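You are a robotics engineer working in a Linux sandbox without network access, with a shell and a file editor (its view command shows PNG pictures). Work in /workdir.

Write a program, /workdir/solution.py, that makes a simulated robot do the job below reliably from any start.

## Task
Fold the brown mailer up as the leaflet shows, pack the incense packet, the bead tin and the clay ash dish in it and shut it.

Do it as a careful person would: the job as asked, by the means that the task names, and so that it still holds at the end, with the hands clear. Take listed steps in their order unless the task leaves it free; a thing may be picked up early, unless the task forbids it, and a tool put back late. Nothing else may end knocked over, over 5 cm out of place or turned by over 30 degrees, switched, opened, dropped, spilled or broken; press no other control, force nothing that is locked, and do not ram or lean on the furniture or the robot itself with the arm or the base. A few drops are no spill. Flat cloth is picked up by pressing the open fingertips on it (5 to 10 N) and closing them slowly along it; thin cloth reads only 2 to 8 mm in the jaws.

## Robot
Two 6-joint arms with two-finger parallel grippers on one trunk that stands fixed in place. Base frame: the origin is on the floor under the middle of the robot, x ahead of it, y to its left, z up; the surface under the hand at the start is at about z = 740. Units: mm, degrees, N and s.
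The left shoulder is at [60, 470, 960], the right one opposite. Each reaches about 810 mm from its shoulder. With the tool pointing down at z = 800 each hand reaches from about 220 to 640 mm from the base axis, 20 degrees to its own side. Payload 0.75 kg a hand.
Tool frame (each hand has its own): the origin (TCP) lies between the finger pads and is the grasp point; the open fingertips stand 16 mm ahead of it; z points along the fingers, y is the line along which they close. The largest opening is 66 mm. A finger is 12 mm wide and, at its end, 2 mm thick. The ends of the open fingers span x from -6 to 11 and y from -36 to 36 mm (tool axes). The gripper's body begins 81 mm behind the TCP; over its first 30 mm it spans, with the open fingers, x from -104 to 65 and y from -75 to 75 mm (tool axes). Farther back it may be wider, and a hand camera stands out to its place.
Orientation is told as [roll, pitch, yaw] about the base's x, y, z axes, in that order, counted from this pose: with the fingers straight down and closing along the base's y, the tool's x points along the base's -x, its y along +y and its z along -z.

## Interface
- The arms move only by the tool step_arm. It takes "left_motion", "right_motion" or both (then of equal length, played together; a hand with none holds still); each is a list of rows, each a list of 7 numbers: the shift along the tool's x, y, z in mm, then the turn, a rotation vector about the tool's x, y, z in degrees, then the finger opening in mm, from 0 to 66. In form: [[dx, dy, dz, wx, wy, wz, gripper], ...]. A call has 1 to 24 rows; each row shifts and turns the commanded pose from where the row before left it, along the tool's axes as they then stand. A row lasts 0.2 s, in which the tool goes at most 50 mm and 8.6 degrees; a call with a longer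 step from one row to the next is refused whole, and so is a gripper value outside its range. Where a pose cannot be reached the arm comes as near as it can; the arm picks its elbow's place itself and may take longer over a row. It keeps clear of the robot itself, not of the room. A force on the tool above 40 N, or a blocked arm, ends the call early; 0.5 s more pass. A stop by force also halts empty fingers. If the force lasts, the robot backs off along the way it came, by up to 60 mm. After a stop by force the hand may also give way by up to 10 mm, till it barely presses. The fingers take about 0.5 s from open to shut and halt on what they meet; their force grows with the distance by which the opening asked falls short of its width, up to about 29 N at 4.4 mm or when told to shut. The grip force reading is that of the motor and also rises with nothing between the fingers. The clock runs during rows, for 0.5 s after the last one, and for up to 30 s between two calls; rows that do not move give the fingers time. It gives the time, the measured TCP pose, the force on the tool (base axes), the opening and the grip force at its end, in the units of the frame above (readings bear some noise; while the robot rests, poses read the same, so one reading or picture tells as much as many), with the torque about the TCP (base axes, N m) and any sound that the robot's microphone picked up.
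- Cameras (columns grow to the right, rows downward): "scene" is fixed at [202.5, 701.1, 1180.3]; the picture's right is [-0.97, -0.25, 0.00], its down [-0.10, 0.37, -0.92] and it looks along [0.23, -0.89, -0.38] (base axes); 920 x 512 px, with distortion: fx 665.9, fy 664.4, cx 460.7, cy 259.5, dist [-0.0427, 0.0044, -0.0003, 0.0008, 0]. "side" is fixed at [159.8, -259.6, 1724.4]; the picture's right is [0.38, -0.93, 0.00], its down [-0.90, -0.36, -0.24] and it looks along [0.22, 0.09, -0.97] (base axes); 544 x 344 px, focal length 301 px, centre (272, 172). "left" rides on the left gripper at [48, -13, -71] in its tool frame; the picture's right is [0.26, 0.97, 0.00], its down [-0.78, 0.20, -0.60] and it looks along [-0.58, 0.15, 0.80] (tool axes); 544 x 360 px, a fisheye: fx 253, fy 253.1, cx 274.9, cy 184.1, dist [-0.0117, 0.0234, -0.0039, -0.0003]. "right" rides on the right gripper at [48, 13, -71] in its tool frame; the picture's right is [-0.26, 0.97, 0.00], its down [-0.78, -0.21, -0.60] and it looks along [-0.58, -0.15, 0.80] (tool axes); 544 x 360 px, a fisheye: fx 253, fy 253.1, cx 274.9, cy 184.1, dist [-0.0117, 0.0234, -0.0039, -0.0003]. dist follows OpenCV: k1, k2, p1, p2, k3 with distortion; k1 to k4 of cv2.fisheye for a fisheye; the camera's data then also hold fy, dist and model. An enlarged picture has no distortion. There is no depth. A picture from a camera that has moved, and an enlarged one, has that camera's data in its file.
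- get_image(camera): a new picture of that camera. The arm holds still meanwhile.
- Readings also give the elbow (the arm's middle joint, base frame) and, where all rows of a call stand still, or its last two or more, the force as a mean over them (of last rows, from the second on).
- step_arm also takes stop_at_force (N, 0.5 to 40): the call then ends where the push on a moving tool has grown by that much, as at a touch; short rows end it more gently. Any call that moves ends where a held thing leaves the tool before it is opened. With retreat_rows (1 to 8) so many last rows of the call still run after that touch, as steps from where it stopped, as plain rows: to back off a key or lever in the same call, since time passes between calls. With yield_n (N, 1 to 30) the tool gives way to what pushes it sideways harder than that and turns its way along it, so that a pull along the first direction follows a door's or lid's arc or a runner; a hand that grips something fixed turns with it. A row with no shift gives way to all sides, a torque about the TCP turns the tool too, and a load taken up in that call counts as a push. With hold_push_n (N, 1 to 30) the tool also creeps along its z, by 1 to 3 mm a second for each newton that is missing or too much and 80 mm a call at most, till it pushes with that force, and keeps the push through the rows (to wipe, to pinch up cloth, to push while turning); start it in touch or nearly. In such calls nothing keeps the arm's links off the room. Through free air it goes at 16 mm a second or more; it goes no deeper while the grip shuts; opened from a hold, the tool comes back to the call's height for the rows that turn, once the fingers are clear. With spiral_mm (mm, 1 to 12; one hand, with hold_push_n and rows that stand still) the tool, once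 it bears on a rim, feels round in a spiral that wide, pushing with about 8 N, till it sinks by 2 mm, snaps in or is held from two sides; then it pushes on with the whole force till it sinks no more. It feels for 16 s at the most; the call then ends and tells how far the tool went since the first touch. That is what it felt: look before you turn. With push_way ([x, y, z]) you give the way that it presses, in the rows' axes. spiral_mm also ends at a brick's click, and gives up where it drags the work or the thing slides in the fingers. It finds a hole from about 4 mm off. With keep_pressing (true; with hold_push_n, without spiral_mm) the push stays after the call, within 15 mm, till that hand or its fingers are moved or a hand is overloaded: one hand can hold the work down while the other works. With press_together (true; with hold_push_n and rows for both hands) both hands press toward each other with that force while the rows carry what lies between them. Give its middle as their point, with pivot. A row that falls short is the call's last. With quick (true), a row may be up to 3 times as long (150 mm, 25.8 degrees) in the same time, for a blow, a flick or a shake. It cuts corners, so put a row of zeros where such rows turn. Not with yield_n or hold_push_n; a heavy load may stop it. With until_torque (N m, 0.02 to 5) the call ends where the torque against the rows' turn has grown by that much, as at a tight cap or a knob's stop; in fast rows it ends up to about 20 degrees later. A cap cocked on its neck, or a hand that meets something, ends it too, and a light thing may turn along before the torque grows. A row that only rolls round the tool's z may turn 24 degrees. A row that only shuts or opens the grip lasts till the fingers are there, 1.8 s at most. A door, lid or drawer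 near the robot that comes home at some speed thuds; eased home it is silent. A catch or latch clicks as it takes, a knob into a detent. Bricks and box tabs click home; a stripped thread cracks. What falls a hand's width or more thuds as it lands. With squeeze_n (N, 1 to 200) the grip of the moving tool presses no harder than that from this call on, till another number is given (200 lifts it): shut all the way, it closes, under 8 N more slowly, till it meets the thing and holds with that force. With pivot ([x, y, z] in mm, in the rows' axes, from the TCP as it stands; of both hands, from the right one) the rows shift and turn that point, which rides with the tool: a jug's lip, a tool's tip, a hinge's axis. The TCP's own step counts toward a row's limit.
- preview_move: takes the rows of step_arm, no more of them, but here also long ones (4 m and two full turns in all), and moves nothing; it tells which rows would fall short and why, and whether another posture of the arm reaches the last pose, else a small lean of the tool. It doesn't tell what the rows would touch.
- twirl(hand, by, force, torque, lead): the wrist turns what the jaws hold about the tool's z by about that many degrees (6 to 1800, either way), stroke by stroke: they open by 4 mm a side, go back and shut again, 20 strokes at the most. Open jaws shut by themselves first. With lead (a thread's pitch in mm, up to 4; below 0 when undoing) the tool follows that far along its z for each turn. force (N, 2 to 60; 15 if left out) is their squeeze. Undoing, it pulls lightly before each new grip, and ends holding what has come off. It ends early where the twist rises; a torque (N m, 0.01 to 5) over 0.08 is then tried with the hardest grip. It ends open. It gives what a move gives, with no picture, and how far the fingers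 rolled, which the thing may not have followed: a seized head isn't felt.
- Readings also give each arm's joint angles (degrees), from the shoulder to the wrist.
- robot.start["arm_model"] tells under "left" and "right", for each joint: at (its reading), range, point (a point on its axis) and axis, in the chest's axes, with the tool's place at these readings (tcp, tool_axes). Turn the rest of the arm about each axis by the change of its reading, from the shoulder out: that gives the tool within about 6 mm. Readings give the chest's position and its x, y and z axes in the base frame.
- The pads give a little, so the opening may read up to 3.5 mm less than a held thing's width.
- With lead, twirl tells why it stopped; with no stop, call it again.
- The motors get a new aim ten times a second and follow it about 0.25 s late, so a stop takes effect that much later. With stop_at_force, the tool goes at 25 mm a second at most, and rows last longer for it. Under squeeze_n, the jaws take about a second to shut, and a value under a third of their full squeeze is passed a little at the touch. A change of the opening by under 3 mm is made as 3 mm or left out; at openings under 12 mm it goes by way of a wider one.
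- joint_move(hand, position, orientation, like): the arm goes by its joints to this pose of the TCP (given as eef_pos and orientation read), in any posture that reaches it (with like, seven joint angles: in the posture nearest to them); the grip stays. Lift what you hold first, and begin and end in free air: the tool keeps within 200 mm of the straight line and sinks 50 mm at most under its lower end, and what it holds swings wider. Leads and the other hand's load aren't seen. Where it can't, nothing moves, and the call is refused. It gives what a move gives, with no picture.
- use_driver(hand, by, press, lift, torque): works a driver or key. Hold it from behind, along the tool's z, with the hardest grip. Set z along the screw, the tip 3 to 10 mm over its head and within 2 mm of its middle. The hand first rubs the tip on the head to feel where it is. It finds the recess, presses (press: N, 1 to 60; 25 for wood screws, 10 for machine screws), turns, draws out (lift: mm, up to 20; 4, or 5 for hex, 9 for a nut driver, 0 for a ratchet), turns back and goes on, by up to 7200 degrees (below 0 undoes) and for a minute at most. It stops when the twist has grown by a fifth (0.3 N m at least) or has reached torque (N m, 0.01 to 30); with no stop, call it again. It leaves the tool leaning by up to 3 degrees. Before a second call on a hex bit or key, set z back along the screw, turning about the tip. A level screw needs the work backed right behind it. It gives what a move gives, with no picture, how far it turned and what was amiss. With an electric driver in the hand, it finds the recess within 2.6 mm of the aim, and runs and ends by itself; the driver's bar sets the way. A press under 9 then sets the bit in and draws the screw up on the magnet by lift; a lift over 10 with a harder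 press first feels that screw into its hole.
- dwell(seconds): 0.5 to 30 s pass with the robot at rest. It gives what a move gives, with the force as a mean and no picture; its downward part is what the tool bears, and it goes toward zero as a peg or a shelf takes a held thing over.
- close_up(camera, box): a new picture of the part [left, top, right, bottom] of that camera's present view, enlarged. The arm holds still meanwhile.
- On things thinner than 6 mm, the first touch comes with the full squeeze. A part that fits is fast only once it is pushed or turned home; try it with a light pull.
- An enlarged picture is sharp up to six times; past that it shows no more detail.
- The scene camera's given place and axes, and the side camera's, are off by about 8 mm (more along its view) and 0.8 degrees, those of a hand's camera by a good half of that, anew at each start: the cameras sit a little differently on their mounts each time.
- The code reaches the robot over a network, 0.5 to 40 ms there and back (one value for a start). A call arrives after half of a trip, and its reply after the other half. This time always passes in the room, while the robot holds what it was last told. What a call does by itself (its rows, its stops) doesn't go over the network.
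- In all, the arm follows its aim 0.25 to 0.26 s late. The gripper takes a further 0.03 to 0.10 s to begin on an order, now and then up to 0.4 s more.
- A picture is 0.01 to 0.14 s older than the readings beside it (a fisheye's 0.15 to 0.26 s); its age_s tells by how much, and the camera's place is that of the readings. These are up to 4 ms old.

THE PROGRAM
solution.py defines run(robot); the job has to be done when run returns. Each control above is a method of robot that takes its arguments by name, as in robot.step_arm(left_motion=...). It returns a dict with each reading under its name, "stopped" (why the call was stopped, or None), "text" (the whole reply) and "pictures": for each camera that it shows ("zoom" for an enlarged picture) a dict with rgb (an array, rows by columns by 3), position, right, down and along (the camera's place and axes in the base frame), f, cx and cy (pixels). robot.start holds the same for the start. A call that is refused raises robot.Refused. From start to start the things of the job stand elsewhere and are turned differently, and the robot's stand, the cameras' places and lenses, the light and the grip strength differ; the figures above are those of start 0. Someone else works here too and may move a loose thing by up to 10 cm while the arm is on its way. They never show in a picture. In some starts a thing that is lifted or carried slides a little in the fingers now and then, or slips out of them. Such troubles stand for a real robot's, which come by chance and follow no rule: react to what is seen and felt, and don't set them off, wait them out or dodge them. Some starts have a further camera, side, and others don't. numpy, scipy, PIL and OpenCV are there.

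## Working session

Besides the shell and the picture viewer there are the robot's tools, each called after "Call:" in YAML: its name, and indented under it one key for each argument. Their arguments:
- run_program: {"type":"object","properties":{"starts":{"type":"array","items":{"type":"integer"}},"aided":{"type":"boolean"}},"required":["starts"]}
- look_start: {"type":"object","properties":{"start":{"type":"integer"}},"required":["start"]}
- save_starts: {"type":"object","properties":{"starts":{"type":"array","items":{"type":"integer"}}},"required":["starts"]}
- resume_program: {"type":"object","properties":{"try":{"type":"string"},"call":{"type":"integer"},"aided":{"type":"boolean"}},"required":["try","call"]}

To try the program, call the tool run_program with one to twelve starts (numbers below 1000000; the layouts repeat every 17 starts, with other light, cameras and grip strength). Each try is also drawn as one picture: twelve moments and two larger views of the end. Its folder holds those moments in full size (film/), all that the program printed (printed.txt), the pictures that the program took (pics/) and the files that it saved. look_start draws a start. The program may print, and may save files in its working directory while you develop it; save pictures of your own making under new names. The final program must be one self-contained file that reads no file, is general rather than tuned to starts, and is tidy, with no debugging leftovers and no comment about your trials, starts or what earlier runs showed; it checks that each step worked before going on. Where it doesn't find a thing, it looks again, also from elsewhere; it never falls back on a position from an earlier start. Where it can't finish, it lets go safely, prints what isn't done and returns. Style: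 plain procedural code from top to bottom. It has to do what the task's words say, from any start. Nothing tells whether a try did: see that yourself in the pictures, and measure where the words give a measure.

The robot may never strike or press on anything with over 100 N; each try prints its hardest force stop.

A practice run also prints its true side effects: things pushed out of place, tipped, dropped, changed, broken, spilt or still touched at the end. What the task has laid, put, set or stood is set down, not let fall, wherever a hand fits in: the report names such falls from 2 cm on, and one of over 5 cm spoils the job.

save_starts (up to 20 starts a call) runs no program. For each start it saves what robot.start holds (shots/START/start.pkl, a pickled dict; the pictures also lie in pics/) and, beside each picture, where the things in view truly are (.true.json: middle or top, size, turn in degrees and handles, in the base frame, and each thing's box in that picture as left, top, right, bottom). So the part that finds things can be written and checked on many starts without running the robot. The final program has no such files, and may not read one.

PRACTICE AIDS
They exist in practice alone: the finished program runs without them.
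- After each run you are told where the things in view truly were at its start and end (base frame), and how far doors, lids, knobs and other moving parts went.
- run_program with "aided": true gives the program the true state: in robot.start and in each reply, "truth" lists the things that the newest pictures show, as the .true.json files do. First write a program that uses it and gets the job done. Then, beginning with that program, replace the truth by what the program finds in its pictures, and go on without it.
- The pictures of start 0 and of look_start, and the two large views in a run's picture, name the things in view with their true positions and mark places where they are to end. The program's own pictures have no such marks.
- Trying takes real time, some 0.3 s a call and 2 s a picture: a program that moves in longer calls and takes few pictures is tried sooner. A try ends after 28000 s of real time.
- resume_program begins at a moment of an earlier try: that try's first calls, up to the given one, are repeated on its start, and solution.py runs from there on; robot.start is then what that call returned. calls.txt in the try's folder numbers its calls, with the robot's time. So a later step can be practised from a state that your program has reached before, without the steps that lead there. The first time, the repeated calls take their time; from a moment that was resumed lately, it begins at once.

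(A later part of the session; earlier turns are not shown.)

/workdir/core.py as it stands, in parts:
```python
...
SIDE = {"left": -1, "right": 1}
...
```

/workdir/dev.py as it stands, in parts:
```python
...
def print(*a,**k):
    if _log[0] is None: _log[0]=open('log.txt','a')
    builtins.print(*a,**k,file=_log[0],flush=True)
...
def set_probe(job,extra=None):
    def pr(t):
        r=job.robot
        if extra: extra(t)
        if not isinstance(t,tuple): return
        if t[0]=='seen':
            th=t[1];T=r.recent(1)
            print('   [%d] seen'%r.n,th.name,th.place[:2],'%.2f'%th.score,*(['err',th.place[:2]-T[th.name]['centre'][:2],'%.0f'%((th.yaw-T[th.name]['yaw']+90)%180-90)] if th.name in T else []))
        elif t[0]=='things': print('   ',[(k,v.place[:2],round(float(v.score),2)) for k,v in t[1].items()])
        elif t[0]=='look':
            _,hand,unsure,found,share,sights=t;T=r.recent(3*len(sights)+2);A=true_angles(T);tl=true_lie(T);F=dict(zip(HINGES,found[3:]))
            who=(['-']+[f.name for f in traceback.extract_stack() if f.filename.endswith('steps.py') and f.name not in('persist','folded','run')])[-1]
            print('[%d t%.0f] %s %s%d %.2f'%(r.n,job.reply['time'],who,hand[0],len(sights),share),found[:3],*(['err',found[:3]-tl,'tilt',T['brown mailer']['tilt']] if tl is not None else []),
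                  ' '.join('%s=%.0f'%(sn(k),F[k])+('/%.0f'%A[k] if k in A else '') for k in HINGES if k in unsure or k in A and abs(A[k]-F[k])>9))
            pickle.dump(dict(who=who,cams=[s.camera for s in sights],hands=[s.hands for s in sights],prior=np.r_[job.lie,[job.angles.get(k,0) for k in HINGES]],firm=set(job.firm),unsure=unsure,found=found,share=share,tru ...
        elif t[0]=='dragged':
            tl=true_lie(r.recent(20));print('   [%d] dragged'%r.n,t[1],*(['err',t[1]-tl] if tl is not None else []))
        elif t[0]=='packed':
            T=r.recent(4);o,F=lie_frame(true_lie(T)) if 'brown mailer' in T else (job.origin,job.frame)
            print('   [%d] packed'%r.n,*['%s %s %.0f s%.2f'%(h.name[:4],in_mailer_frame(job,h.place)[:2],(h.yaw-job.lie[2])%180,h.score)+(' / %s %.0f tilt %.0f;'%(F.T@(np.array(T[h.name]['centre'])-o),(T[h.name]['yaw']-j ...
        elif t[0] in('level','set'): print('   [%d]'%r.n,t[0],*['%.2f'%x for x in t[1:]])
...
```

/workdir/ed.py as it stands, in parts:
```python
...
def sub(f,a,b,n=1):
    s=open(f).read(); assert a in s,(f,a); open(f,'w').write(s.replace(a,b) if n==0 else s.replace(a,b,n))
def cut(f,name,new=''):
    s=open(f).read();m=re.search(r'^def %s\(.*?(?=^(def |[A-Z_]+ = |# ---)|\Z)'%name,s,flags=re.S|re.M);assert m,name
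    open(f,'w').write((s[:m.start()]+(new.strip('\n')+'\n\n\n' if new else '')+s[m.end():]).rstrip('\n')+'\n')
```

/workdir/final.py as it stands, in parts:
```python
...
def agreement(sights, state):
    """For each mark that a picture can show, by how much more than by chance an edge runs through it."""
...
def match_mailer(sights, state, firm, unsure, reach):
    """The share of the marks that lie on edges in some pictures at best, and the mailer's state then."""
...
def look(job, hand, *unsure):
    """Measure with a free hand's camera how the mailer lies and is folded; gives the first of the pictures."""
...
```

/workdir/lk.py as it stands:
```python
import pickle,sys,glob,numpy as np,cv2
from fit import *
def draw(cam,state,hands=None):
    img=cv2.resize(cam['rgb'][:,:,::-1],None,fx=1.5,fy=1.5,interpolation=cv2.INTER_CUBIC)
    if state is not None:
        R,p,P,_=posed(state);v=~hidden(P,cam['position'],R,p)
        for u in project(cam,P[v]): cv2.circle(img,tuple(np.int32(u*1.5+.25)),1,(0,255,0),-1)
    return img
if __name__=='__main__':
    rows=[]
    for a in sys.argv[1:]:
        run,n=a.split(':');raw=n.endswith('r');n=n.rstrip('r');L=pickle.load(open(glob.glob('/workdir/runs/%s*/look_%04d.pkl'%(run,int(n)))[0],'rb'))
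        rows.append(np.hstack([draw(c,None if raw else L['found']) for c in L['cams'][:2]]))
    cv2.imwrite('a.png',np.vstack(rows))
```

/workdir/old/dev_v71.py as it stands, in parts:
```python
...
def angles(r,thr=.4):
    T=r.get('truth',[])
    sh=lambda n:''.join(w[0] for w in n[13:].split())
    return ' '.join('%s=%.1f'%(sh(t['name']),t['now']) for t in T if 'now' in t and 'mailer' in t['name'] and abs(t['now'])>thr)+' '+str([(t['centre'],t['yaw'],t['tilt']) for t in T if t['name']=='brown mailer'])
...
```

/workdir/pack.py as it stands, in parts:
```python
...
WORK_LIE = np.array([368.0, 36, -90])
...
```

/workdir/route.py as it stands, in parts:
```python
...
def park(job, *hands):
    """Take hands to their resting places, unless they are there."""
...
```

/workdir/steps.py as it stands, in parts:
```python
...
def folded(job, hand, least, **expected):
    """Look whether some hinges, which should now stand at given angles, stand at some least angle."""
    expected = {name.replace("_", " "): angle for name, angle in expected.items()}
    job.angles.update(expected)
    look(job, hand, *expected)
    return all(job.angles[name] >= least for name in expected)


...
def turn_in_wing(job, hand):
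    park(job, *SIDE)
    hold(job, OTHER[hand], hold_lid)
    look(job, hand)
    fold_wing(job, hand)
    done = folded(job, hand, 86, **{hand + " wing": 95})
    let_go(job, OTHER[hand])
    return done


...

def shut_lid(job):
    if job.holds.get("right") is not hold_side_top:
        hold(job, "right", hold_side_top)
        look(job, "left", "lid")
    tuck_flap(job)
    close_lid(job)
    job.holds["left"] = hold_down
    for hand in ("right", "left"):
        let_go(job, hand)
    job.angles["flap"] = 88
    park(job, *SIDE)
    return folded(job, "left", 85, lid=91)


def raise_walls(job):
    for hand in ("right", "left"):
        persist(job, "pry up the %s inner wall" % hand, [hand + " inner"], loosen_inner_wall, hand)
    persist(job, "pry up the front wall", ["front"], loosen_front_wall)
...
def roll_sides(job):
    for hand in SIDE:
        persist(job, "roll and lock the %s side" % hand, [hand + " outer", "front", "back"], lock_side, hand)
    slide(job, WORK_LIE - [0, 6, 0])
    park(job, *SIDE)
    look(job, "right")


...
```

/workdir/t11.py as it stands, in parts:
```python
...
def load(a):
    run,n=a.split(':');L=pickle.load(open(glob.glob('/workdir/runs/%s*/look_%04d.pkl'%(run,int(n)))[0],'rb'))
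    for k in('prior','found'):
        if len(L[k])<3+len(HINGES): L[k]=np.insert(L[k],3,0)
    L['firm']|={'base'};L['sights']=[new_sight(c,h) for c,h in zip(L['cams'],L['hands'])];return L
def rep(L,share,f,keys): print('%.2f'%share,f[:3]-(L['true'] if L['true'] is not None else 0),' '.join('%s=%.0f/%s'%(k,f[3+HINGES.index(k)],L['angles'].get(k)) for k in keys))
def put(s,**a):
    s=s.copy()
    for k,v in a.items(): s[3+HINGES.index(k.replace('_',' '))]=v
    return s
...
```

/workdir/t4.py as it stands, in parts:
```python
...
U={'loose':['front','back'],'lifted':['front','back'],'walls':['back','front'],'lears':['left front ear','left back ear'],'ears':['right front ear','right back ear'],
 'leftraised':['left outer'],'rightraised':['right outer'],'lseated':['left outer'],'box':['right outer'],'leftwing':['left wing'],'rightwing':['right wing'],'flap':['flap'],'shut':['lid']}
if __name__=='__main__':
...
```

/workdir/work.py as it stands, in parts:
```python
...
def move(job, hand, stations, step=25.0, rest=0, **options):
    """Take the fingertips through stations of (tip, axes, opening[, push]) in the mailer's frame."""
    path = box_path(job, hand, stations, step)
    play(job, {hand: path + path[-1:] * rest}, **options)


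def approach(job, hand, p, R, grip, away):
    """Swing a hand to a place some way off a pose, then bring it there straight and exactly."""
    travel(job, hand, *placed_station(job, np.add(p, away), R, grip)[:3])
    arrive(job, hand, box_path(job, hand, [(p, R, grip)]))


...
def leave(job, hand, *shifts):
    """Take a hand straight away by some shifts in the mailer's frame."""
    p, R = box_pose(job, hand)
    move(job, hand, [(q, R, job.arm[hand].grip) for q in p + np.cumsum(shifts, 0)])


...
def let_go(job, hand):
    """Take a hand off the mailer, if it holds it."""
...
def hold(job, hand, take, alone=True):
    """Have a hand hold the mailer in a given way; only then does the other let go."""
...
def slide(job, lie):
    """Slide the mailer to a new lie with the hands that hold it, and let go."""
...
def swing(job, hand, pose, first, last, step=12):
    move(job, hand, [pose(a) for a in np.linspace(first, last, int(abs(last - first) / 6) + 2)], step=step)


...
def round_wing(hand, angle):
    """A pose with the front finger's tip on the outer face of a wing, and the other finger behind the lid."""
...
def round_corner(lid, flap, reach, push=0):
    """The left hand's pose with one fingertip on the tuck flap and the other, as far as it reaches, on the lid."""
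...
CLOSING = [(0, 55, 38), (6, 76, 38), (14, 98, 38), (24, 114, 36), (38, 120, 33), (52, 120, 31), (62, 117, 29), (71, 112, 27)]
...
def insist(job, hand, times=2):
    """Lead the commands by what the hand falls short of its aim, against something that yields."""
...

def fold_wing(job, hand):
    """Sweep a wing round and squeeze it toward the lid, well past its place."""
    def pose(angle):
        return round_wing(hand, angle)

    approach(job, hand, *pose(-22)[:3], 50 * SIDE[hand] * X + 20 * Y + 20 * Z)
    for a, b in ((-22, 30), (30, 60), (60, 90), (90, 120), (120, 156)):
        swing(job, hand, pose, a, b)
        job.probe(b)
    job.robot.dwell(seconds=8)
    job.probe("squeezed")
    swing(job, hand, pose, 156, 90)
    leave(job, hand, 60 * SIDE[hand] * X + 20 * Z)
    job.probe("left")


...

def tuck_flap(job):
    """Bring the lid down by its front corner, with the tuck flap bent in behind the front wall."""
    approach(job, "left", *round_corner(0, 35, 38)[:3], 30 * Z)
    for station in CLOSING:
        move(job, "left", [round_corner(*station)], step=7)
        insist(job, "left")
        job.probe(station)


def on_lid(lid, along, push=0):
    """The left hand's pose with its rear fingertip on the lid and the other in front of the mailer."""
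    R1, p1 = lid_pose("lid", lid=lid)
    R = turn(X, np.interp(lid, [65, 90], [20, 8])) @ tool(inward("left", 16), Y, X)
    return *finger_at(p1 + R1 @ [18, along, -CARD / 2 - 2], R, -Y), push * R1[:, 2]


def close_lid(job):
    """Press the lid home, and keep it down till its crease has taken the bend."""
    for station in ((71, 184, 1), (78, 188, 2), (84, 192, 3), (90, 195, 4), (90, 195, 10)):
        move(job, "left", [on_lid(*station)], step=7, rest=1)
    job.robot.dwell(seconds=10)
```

```bash
cd /workdir; cat runs/079_start*/log.txt | grep '^\[' | awk '{print $3,$4,$5}' | sort -k1,1 -k3,3n | awk '{k=$1; if(!(k in n)){lo[k]=$3}; n[k]++; hi[k]=$3; if($2~/3/) t[k]++} END{for(k in n) print k,n[k],lo[k],hi[k],t[k]}'; grep -h 'loosen_back_wall\|square_walls\|turn_in_ears.*ear\|turn_in_ears.*fe=' runs/079_start*/log.txt | cut -c1-170
```

```text
square_walls 20 0.88 0.97 
half_raise_back_wall 10 0.74 0.83 
recentre 8 0.94 0.98 
turn_in_flap 24 0.85 0.94 
shut_lid 14 0.87 0.96 
turn_in_ears 30 0.80 0.96 
stand_outer_wall 40 0.84 0.98 
loosen_front_wall 5 0.86 0.90 
roll_sides 10 0.81 0.97 
loosen_back_wall 10 0.71 0.81 
stand_front_wall 11 0.66 0.83 1
packed 28 0.87 0.97 
stand_back_wall 10 0.85 0.95 
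turn_in_wing 32 0.84 0.96 
[150 t251] loosen_back_wall l2 0.72 [369.2  34.2 -88.6] err [ 0.2 -3.8 -0.6] tilt 0 front=18/21 back=36/35
[218 t415] turn_in_ears l2 0.90 [370.   35.4 -88. ] err [-0.  -3.6 -0. ] tilt 0 lfe=89/88 lbe=88/86 rfe=-1/-13
[227 t431] turn_in_ears r2 0.89 [372.1  35.5 -88.5] err [ 2.1 -3.5 -0.5] tilt 0 rfe=1/-13
[253 t490] turn_in_ears r2 0.96 [371.4  35.4 -88.8] err [ 1.4 -2.6 -0.8] tilt 0 rfe=86/85 rbe=88/86
[263 t507] square_walls l2 0.91 [369.8  35.  -88.1] err [-0.2 -3.  -0.1] tilt 0 front=84/83 back=79/80
[285 t550] square_walls l2 0.92 [369.4  35.7 -88.1] err [-0.6 -3.3 -0.1] tilt 0 front=90/88 back=87/88
[169 t301] loosen_back_wall l2 0.77 [368.1  36.1 -90.5] err [4.1 0.1 0.5] tilt 0 front=18/22 back=34/35
[240 t468] turn_in_ears l2 0.92 [366.9  37.9 -90. ] err [ 2.9  1.9 -0. ] tilt 0 lfe=90/88 lbe=89/88 rfe=-2/-17
[250 t486] turn_in_ears r2 0.88 [368.7  37.4 -89.9] err [4.7 1.4 0.1] tilt 0 rfe=-2/-17
[275 t546] turn_in_ears r2 0.93 [368.9  38.2 -90. ] err [3.9 2.2 0. ] tilt 0 rfe=85/84 rbe=87/86
[285 t562] square_walls l2 0.94 [368.1  37.5 -89.7] err [3.1 0.5 0.3] tilt 0 front=84/83 back=80/80
[308 t606] square_walls l2 0.94 [367.5  38.1 -89.6] err [3.5 1.1 0.4] tilt 0 front=90/90 back=88/88
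[208 t373] loosen_back_wall l2 0.81 [369.4  35.6 -90.7] err [ 7.4 -1.4 -0.7] tilt 0 front=20/24 back=35/35
[278 t539] turn_in_ears l2 0.93 [369.  37. -90.] err [ 7. -1. -0.] tilt 0 lfe=90/87 lbe=89/86 rfe=-0/-13
[314 t616] turn_in_ears r2 0.89 [368.6  39.5 -90.4] err [ 7.6  0.5 -0.4] tilt 0 rfe=85/86 rbe=86/86
[324 t633] square_walls l2 0.92 [367.4  38.1 -90. ] err [ 6.4 -0.9 -0. ] tilt 0 front=83/83 back=81/81
[347 t677] square_walls l2 0.93 [367.1  38.2 -90. ] err [ 6.1 -0.8 -0. ] tilt 0 front=88/88 back=88/88
[182 t304] loosen_back_wall l2 0.76 [370.4  33.1 -89.7] err [ 0.4 -5.9  0.3] tilt 0 front=41/42 back=28/26
[252 t469] turn_in_ears l2 0.94 [368.7  34.7 -89.4] err [-1.3 -4.3 -0.4] tilt 0 lfe=88/88 lbe=89/87
[287 t545] turn_in_ears r2 0.91 [369.9  35.8 -90.1] err [-0.1 -3.2 -0.1] tilt 0 rfe=86/86 rbe=89/87
[298 t562] square_walls l2 0.95 [368.3  34.6 -89.7] err [-1.7 -4.4 -0.7] tilt 0 front=83/83 back=79/78
[321 t606] square_walls l2 0.95 [368.1  35.4 -89.5] err [-1.9 -4.6 -0.5] tilt 0 front=89/88 back=88/88
[154 t267] loosen_back_wall l2 0.78 [372.   35.6 -88.9] err [0.  0.6 0.1] tilt 0 front=24/23 back=36/35
[223 t432] turn_in_ears l2 0.95 [373.8  35.5 -88.9] err [-0.2  0.5  0.1] tilt 0 lfe=89/87 lbe=89/88 rfe=-2/-14
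[257 t507] turn_in_ears r2 0.93 [373.3  35.1 -89.7] err [-0.7  1.1 -0.7] tilt 0 rfe=88/88 rbe=87/87
[267 t524] square_walls l2 0.95 [373.8  34.7 -89.1] err [-0.2 -0.3 -0.1] tilt 0 front=83/82 back=79/79
[288 t566] square_walls l2 0.97 [373.3  35.5 -88.9] err [0.3 0.5 0.1] tilt 0 front=89/88 back=87/87
[163 t291] loosen_back_wall l2 0.76 [368.2  29.4 -89. ] err [-0.8 -1.6 -0. ] tilt 0 front=22/22 back=37/36
[232 t458] turn_in_ears l2 0.92 [368.9  30.7 -88.3] err [-0.1 -2.3 -0.3] tilt 0 lfe=89/88 lbe=89/88 rfe=-1/-13
[268 t534] turn_in_ears r2 0.94 [369.4  32.  -88.7] err [ 0.4 -1.  -0.7] tilt 0 rfe=89/89 rbe=88/86
[277 t550] square_walls l2 0.93 [369.4  30.7 -88.2] err [ 0.4 -2.3 -0.2] tilt 0 front=82/82 back=79/79
[299 t594] square_walls l2 0.92 [368.9  31.9 -88.2] err [-0.1 -2.1 -0.2] tilt 0 front=89/88 back=87/88
[191 t327] loosen_back_wall l2 0.81 [365.6  36.8 -90.8] err [ 8.6  1.8 -0.8] tilt 0 front=18/22 back=34/35
[261 t492] turn_in_ears l2 0.88 [366.5  37.  -90.1] err [ 8.5  2.  -0.1] tilt 0 lfe=85/85 lbe=88/86 rfe=-2/-16
[296 t569] turn_in_ears r2 0.82 [365.3  38.1 -91. ] err [ 8.3  3.1 -0. ] tilt 0 rfe=87/88 rbe=87/87
[306 t586] square_walls l2 0.91 [366.2  36.4 -90.4] err [9.2 1.4 0.6] tilt 0 front=83/82 back=77/77
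[328 t629] square_walls l2 0.93 [365.1  37.1 -90.4] err [ 8.1  2.1 -0.4] tilt 0 front=90/89 back=86/87
[202 t334] loosen_back_wall l2 0.73 [368.   37.3 -92.5] err [-1.  -4.7 -0.5] tilt 0 front=20/22 back=34/35
[272 t498] turn_in_ears l2 0.91 [368.   37.5 -92.1] err [-1.  -4.5 -0.1] tilt 0 lfe=88/86 lbe=88/87
[307 t575] turn_in_ears r2 0.92 [369.2  39.7 -92.3] err [ 0.2 -2.3 -1.3] tilt 0 rfe=85/86 rbe=87/87
[316 t590] square_walls l2 0.92 [368.2  38.1 -91.9] err [-0.8 -3.9 -0.9] tilt 0 front=83/82 back=78/78
[338 t633] square_walls l2 0.92 [367.9  38.9 -91.7] err [-1.1 -4.1 -0.7] tilt 0 front=90/88 back=88/88
[196 t337] loosen_back_wall l2 0.71 [370.1  30.6 -93.3] err [ 3.1  0.6 -0.3] tilt 0 front=25/23 back=37/36
[265 t502] turn_in_ears l2 0.94 [371.4  30.9 -93.1] err [ 4.4  0.9 -0.1] tilt 0 lfe=86/85 lbe=89/88 rfe=-3/-14
[298 t577] turn_in_ears r2 0.96 [372.3  31.6 -93.7] err [ 5.3  1.6 -0.7] tilt 0 rfe=87/87 rbe=89/88
[307 t593] square_walls l2 0.96 [371.2  30.6 -93.3] err [ 4.2  0.6 -0.3] tilt 0 front=82/82 back=79/78
[330 t637] square_walls l2 0.94 [368.3  31.1 -92.2] err [ 4.3  0.1 -0.2] tilt 0 front=88/88 back=88/88
[153 t269] loosen_back_wall l2 0.75 [370.4  30.6 -89.1] err [-1.6 -1.4 -0.1] tilt 0 front=43/46 back=24/25
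[224 t441] turn_in_ears l2 0.87 [368.9  32.8 -88.5] err [-3.1 -0.2  0.5] tilt 0 lfe=89/88 lbe=89/88 rfe=-2/-18
[259 t518] turn_in_ears r2 0.95 [369.2  32.9 -88.7] err [-2.8  0.9  0.3] tilt 0 rfe=89/89 rbe=87/86
[269 t534] square_walls l2 0.88 [369.2  32.  -88.5] err [-2.8 -0.   0.5] tilt 0 front=83/82 back=80/80
[292 t578] square_walls l2 0.88 [369.6  32.1 -88.5] err [-3.4 -0.9  0.5] tilt 0 front=90/90 back=88/88
```

```bash
cd /workdir; export OMP_NUM_THREADS=1; cat > t14.py <<'E'
from t11 import *
K=['lid','flap','back','front','left wing']
for a in '079_start1:642 079_start2:635 079_start6:620 079_start8:625 079_start9:583 079_start10:654 079_start3:617 079_start3:626 079_start3:661 079_start4:639 079_start4:721'.split():
    L=load(a);print(a,end=' ');rep(L,L['share'],L['found'],K)
    for lid,flap in((91,88),(80,100),(60,120),(40,55)):
        st=put(L['prior'],lid=lid,flap=flap,back=90,front=89);st[:3]=L['found'][:3]
        sh,f=match_mailer(L['sights'],st,L['firm']|{'back','front'},['lid'] if lid>90 else [],12);print('    %d %.0f'%(lid,agreement(L['sights'],f).sum()),end=' ');rep(L,sh,f,K[:2])
E
python3 t14.py; python3 lk.py 079_start6:620 079_start3:661 079_start4:639
```

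```text
079_start1:642 0.95 [4.  0.6 0.2] lid=90/91.3 flap=85/88.3 back=91/91.2 front=88/89.2 left wing=93/94.2
    91 218 0.96 [3.7 1.2 0.2] lid=92/91.3 flap=84/88.3
    80 197 0.93 [4.2 1.2 0.2] lid=86/91.3 flap=88/88.3
    60 82 0.73 [3.8 1.6 0.2] lid=59/91.3 flap=119/88.3
    40 73 0.69 [3.9 1.9 0.1] lid=41/91.3 flap=45/88.3
079_start2:635 0.95 [-1.1 -3.8 -0.7] lid=88/91.3 flap=88/88.3 back=92/91.2 front=88/89.2 left wing=97/95.7
    91 222 0.97 [-1.  -4.4 -0.7] lid=92/91.3 flap=85/88.3
    80 215 0.96 [-0.8 -4.4 -0.7] lid=88/91.3 flap=88/88.3
    60 103 0.75 [-1.2 -3.8 -0.7] lid=59/91.3 flap=119/88.3
    40 95 0.74 [-0.8 -4.2 -0.7] lid=42/91.3 flap=47/88.3
079_start6:620 0.93 [ 8.4  3.2 -0.2] lid=86/91.3 flap=88/88.3 back=93/91.2 front=89/89.2 left wing=94/93.8
    91 213 0.95 [ 9.1  2.9 -0.5] lid=92/91.3 flap=84/88.3
    80 197 0.93 [ 9.8  2.7 -0.4] lid=86/91.3 flap=87/88.3
    60 83 0.73 [ 8.9  2.5 -0.4] lid=59/91.3 flap=119/88.3
    40 77 0.71 [ 9.2  2.9 -0.5] lid=41/91.3 flap=54/88.3
079_start8:625 0.96 [ 3.5  1.8 -0.2] lid=90/91.3 flap=86/88.3 back=92/91.2 front=90/89.2 left wing=95/93.9
    91 221 0.97 [ 2.9  1.9 -0.3] lid=92/91.3 flap=84/88.3
    80 217 0.96 [ 3.   1.8 -0.3] lid=88/91.3 flap=88/88.3
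    60 93 0.74 [ 3.2  1.8 -0.2] lid=59/91.3 flap=119/88.3
    40 77 0.70 [ 3.2  1.6 -0.5] lid=41/91.3 flap=57/88.3
079_start9:583 0.95 [-4.   0.  -0.5] lid=87/91.3 flap=88/88.2 back=92/91.2 front=89/89.2 left wing=96/95.1
    91 212 0.96 [-4.  -0.2 -0.8] lid=92/91.3 flap=85/88.2
    80 204 0.94 [-4.3 -0.1 -0.6] lid=90/91.3 flap=87/88.2
    60 90 0.73 [-3.9 -0.6 -0.7] lid=60/91.3 flap=120/88.2
    40 75 0.69 [-3.6 -0.6 -0.8] lid=41/91.3 flap=58/88.2
079_start10:654 0.96 [ 7.4 -0.7  0.1] lid=91/91.4 flap=85/88.2 back=91/91.2 front=89/89.2 left wing=96/93.9
    91 227 0.97 [ 7.1 -0.7  0.1] lid=92/91.4 flap=84/88.2
    80 206 0.93 [ 7.6 -1.1 -0. ] lid=86/91.4 flap=95/88.2
    60 105 0.76 [ 6.9 -1.2 -0. ] lid=59/91.4 flap=119/88.2
    40 98 0.73 [ 7.1 -1.3 -0. ] lid=42/91.4 flap=46/88.2
079_start3:617 0.90 [ 0.9 -0.  -0.2] lid=62/62.8 flap=91/121.2 back=90/89.6 front=91/87.9 left wing=95/94.2
    91 170 0.90 [ 0.6  0.  -0.1] lid=62/62.8 flap=91/121.2
    80 129 0.84 [ 0.4  0.8 -0.3] lid=79/62.8 flap=99/121.2
    60 197 0.94 [ 0.7 -0.  -0.1] lid=62/62.8 flap=121/121.2
    40 81 0.70 [ 0.4  0.6 -0.1] lid=41/62.8 flap=58/121.2
079_start3:626 0.91 [ 0.2  2.4 -0.1] lid=92/62.2 flap=87/121.2 back=90/89.6 front=89/88.1 left wing=97/94.2
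    91 187 0.91 [ 0.1  2.4 -0.1] lid=92/62.2 flap=84/121.2
    80 179 0.91 [ 0.4  2.2 -0.1] lid=81/62.2 flap=97/121.2
    60 218 0.95 [0.5 1.3 0.1] lid=62/62.2 flap=121/121.2
    40 120 0.80 [ 0.7  1.9 -0. ] lid=41/62.2 flap=58/121.2
079_start3:661 0.87 [ 0.8  1.7 -0.3] lid=89/52.3 flap=91/123.0 back=92/91.1 front=88/89.0 left wing=97/94.2
    91 138 0.86 [-0.1  1.1 -0.3] lid=90/52.3 flap=91/123.0
    80 146 0.86 [-0.1  1.1 -0.3] lid=90/52.3 flap=91/123.0
    60 147 0.88 [ 0.1 -0.  -0.1] lid=62/52.3 flap=124/123.0
    40 80 0.76 [-1.3  0.7 -0.2] lid=40/52.3 flap=55/123.0
079_start4:639 0.95 [ 0.2 -2.5 -0.1] lid=81/81.6 flap=90/97.0 back=91/91.0 front=89/89.4 left wing=96/93.9
    91 199 0.95 [-0.  -2.7 -0.1] lid=83/81.6 flap=89/97.0
    80 203 0.96 [ 0.  -2.7 -0.1] lid=82/81.6 flap=96/97.0
    60 83 0.72 [ 0.  -2.1 -0.4] lid=60/81.6 flap=121/97.0
    40 63 0.67 [ 0.4 -2.3 -0.2] lid=40/81.6 flap=49/97.0
079_start4:721 0.94 [ 1.3 -1.4 -0.4] lid=81/81.4 flap=93/97.2 back=91/91.2 front=91/89.4 left wing=97/93.8
    91 170 0.94 [ 0.7 -1.7 -0.5] lid=82/81.4 flap=93/97.2
    80 175 0.96 [ 0.8 -1.7 -0.5] lid=82/81.4 flap=105/97.2
    60 92 0.76 [ 0.4 -1.3 -0.5] lid=61/81.4 flap=123/97.2
    40 43 0.66 [ 0.5 -1.4 -0.5] lid=38/81.4 flap=55/97.2
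```

View /workdir/a.png

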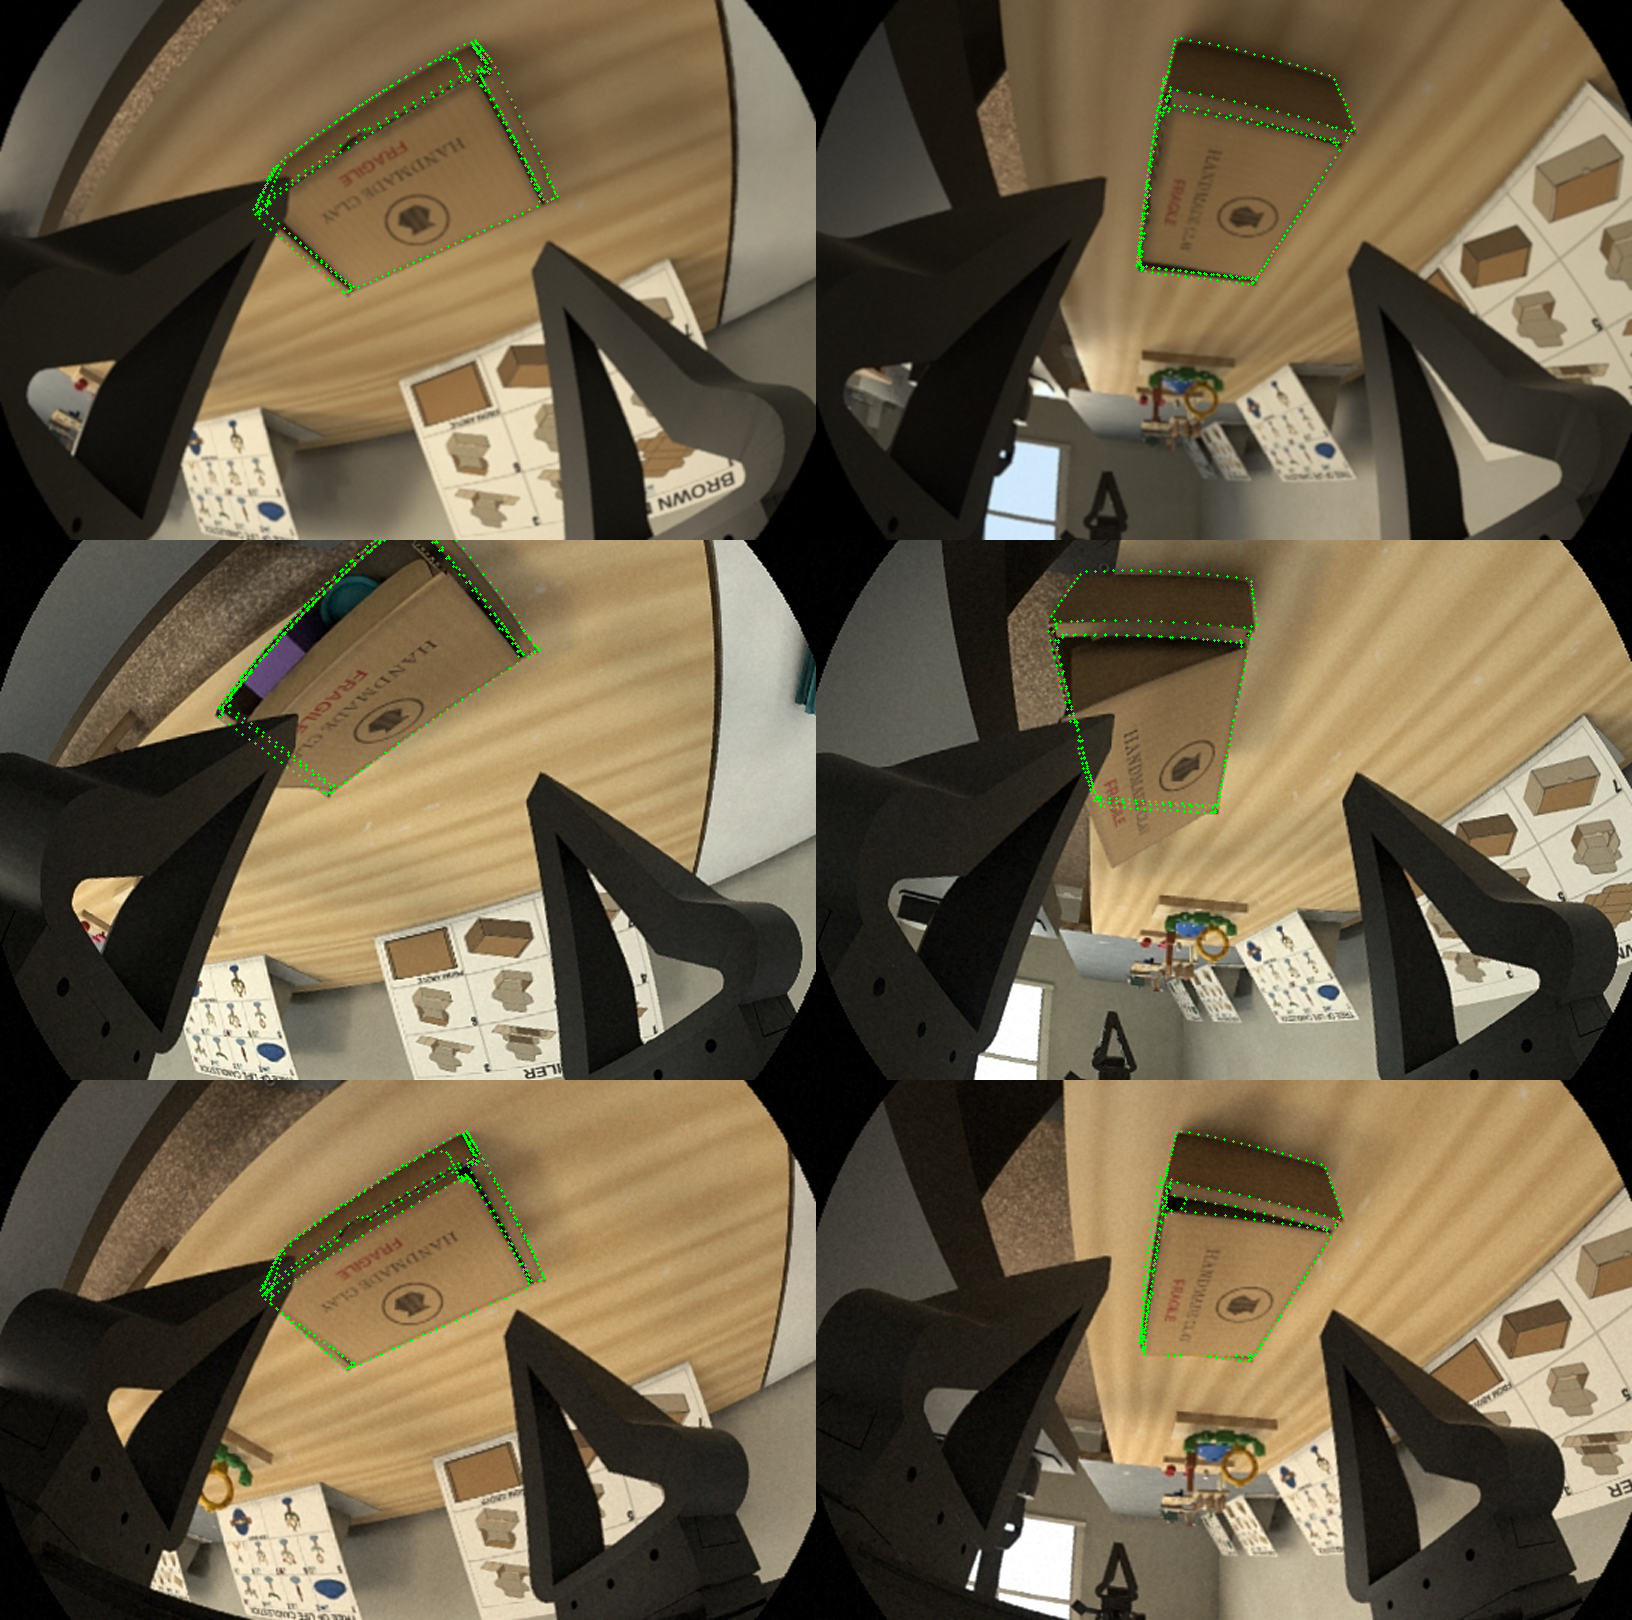

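```bash
cd /workdir; export OMP_NUM_THREADS=1; cat > t14.py <<'E'
from t11 import *
K=['lid','flap']
for a in '079_start1:642 079_start2:635 079_start6:620 079_start8:625 079_start9:583 079_start10:654 079_start3:617 079_start3:626 079_start3:661 079_start4:639 079_start4:650 079_start4:681 079_start4:721'.split():
    L=load(a);print(a,end=' ')
    st=put(L['prior'],lid=91,flap=115,back=90,front=89);st[:3]=L['found'][:3]
    sh,f=match_mailer(L['sights'],st,L['firm']|{'back','front'},['lid','flap'],12);rep(L,sh,f,K)
E
python3 t14.py
```

```text
079_start1:642 0.95 [3.9 1.4 0.3] lid=92/91.3 flap=85/88.3
079_start2:635 0.96 [-0.9 -3.7 -0.6] lid=92/91.3 flap=109/88.3
079_start6:620 0.95 [ 9.2  3.2 -0.3] lid=92/91.3 flap=84/88.3
079_start8:625 0.96 [ 3.2  2.2 -0. ] lid=93/91.3 flap=85/88.3
079_start9:583 0.96 [-4.   0.3 -0.7] lid=92/91.3 flap=107/88.2
079_start10:654 0.97 [ 7.1 -0.8  0.1] lid=92/91.4 flap=84/88.2
079_start3:617 0.94 [ 0.7 -0.  -0.1] lid=62/62.8 flap=122/121.2
079_start3:626 0.95 [0.5 1.3 0.1] lid=62/62.2 flap=121/121.2
079_start3:661 0.95 [ 0.   0.3 -0. ] lid=53/52.3 flap=104/123.0
079_start4:639 0.96 [ 0.  -2.7 -0.1] lid=82/81.6 flap=96/97.0
079_start4:650 0.95 [ 0.6 -3.2 -0.1] lid=83/81.5 flap=97/97.1
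079_start4:681 0.97 [ 0.8 -2.  -1. ] lid=82/81.3 flap=106/97.3
079_start4:721 0.96 [ 0.8 -1.8 -0.5] lid=82/81.4 flap=105/97.2
```

```bash
cd /workdir; cat > e1.py <<'E'
from ed import *
cut('work.py','tuck_flap','''
def tuck_flap(job):
    """Bring the lid down by its front corner, from where it stands, with the tuck flap bent in behind the front wall."""
    stations = [station for station in CLOSING if station[0] > job.angles["lid"] - 8] or CLOSING[-1:]
    lid, _, reach = stations[0]
    approach(job, "left", *round_corner(lid, min(job.angles["flap"], 100) - 20, reach)[:3], 30 * Z)
    for station in stations:
        move(job, "left", [round_corner(*station)], step=7)
        insist(job, "left")
        job.probe(station)
''')
cut('work.py','fold_wing','''
def fold_wing(job, hand):
    """Sweep a wing round and squeeze it toward the lid, well past its place."""
    def pose(angle):
        return round_wing(hand, angle)

    approach(job, hand, *pose(-22)[:3], 50 * SIDE[hand] * X + 20 * Y + 20 * Z)
    for first, last in ((-22, 30), (30, 60), (60, 90), (90, 120), (120, 156)):
        swing(job, hand, pose, first, last)
    job.robot.dwell(seconds=8)
    swing(job, hand, pose, 156, 90)
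    leave(job, hand, 60 * SIDE[hand] * X + 20 * Z)
''')
cut('steps.py','shut_lid','''
def shut_lid(job):
    if job.holds.get("right") is not hold_side_top:
        hold(job, "right", hold_side_top)
        look(job, "left", "lid", "flap")
    if job.angles["lid"] < 75:
        tuck_flap(job)
    else:
        approach(job, "left", *on_lid(71, 184)[:3], 30 * Z)
    close_lid(job)
    job.holds["left"] = hold_down
    for hand in ("right", "left"):
        let_go(job, hand)
    job.angles.update(lid=91, flap=115)
    park(job, *SIDE)
    return folded(job, "left", 65, lid=91, flap=115) and job.angles["lid"] > 87
''')
sub('steps.py','''    slide(job, WORK_LIE - [0, 6, 0])
''','''    job.angles.update(front=89, back=90)
    job.firm.update(("front", "back"))
    slide(job, WORK_LIE - [0, 6, 0])
''')
sub('work.py',' if station[0] > job.angles["lid"] - 8] or CLOSING[-1:]',' if station[0] > job.angles["lid"] - 8]')
E
python3 e1.py; cat build.py; python3 build.py; python3 lint.py | grep -v local; awk 'length>120{print FILENAME":"FNR": "length}' core.py box.py see.py route.py fit.py work.py pack.py steps.py | tr '\n' ' '; head -20 final.py
```

```text
import re,sys
parts=[]
for f in 'core box see route fit work pack steps'.split():
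    t=open('/workdir/%s.py'%f).read()
    t=re.sub(r'^from (core|box|see|route|fit|work|pack) import \*\n+','',t)
    t=re.sub(r'^ *job\.probe\(.*\)\n','',t,flags=re.M)
    parts.append(t.strip('\n'))
out='\n\n\n'.join(parts)+'\n'
assert 'probe' not in out
open(sys.argv[1] if len(sys.argv)>1 else '/workdir/final.py','w').write(out)
print(len(out.split('\n')),'lines')
2142 lines
unused: []
twice: set()
long: [629, 1402, 1737]
core.py:96: 121 core.py:213: 121 see.py:51: 127 see.py:87: 124 fit.py:7: 121 fit.py:11: 122 fit.py:65: 121 fit.py:89: 121 fit.py:148: 123 work.py:295: 122 work.py:381: 125 work.py:383: 127 work.py:474: 125 work.py:545: 121 pack.py:160: 127 pack.py:166: 121 pack.py:217: 122 import re
from collections import defaultdict
from types import SimpleNamespace

import cv2
import numpy as np
from scipy.ndimage import gaussian_filter1d
from scipy.optimize import least_squares
from scipy.spatial import cKDTree
from scipy.spatial.transform import Rotation

TABLE = 740.0
CARD = 2.9
TIP = np.array([2.8, 0, 16.0])
SIDE = {"left": -1, "right": 1}
OTHER = {"left": "right", "right": "left"}
X, Y, Z = np.eye(3)
UPRIGHT = np.diag([-1.0, 1, -1])
```

```bash
cd /workdir; for l in core.py:96 core.py:213 see.py:51 see.py:87 fit.py:7 fit.py:11 fit.py:65 fit.py:89 fit.py:148 work.py:295 work.py:381 work.py:383 work.py:474 work.py:545 pack.py:160 pack.py:166 pack.py:217; do f=${l%%:*}; n=${l##*:}; sed -n "${n}p" $f; done; grep -n "def shut_lid" -A18 steps.py
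```

```text
    return np.sum(np.maximum([-170, -100, 40, -130, 20, -166] - q, 0) + np.maximum(q - [170, 64, 172, 130, 120, 166], 0))
        paths = {hand: path + (path[-1:] or [held_row(job, hand)]) * (count - len(path)) for hand, path in paths.items()}
    return {"white": ramp(bluer, 0.15, 0.3) * ramp(light, -0.75, -0.5) * ramp(greener, 0.6, 0.45) * ramp(greener, -0.05, 0.05),
        score = sum(weight * cv2.filter2D(image, -1, stencil(name, yaw, cell, inner, outer), borderType=cv2.BORDER_CONSTANT)
OWNER = sum((k + 1) * inside(FLAT.reshape(-1, 3), panel[3]) for k, panel in enumerate(PANELS.values())).reshape(581, 581)
    """Points along the edges of both faces of each panel: the panel's number, the place, the way along, a crease flag."""
                cv2.fillConvexPoly(free, cv2.convexHull(np.clip(project(camera, part), -3000, 3000).astype(np.int32)), 0)
    return SimpleNamespace(camera=camera, free=unobstructed(camera, hands), change=np.zeros(6), strong=np.vstack(strong),
            distance, strength = nearest_peaks(sample(sight.strong, grid) * (np.abs(offsets) <= reach + 1), offsets, reach)
                                 "front": [(10, 48, -14, 40), (60, 48, -8, 22), (90, 48, -5, 20), (125, 48, 0, 0)]}[wall],
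ROLL = [(195, 92, 245, 12), (100, 96, 150, 12), (78, 91, 128, 12), (66, 80, 112, 12), (61, 68, 104, 12), (60, 59, 96, 12, 1),
ROLL_AGAIN = [(96, 100, 152, 15), (96, 78, 152, 15), (96, 64, 150, 15), (72, 65, 122, 15), (56, 66, 104, 15), (55, 64, 97, 14)]
CLOSING = [(0, 55, 38), (6, 76, 38), (14, 98, 38), (24, 114, 36), (38, 120, 33), (52, 120, 31), (62, 117, 29), (71, 112, 27)]
    """Bring the lid down by its front corner, from where it stands, with the tuck flap bent in behind the front wall."""
    return origin + grid[(x <= 240) & (np.abs(y) <= 110) | (np.abs(y + 10) <= 30) | (x <= 140) & (y > 0) & (y < 290)] @ frame.T
    return np.concatenate([origin + points @ frame.T for origin, frame in map(lie_frame, np.linspace(job.lie, lie, 24))])
    rim = [turn(Z, angle) @ X * width / 2 + np.sign(sin(angle)) * (length - width) / 2 * Y for angle in range(5, 360, 10)]
245:def shut_lid(job):
246-    if job.holds.get("right") is not hold_side_top:
247-        hold(job, "right", hold_side_top)
248-        look(job, "left", "lid", "flap")
249-    if job.angles["lid"] < 75:
250-        tuck_flap(job)
251-    else:
252-        approach(job, "left", *on_lid(71, 184)[:3], 30 * Z)
253-    close_lid(job)
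254-    job.holds["left"] = hold_down
255-    for hand in ("right", "left"):
256-        let_go(job, hand)
257-    job.angles.update(lid=91, flap=115)
258-    park(job, *SIDE)
259-    return folded(job, "left", 65, lid=91, flap=115) and job.angles["lid"] > 87
260-
261-
262-def raise_walls(job):
263-    for hand in ("right", "left"):
```

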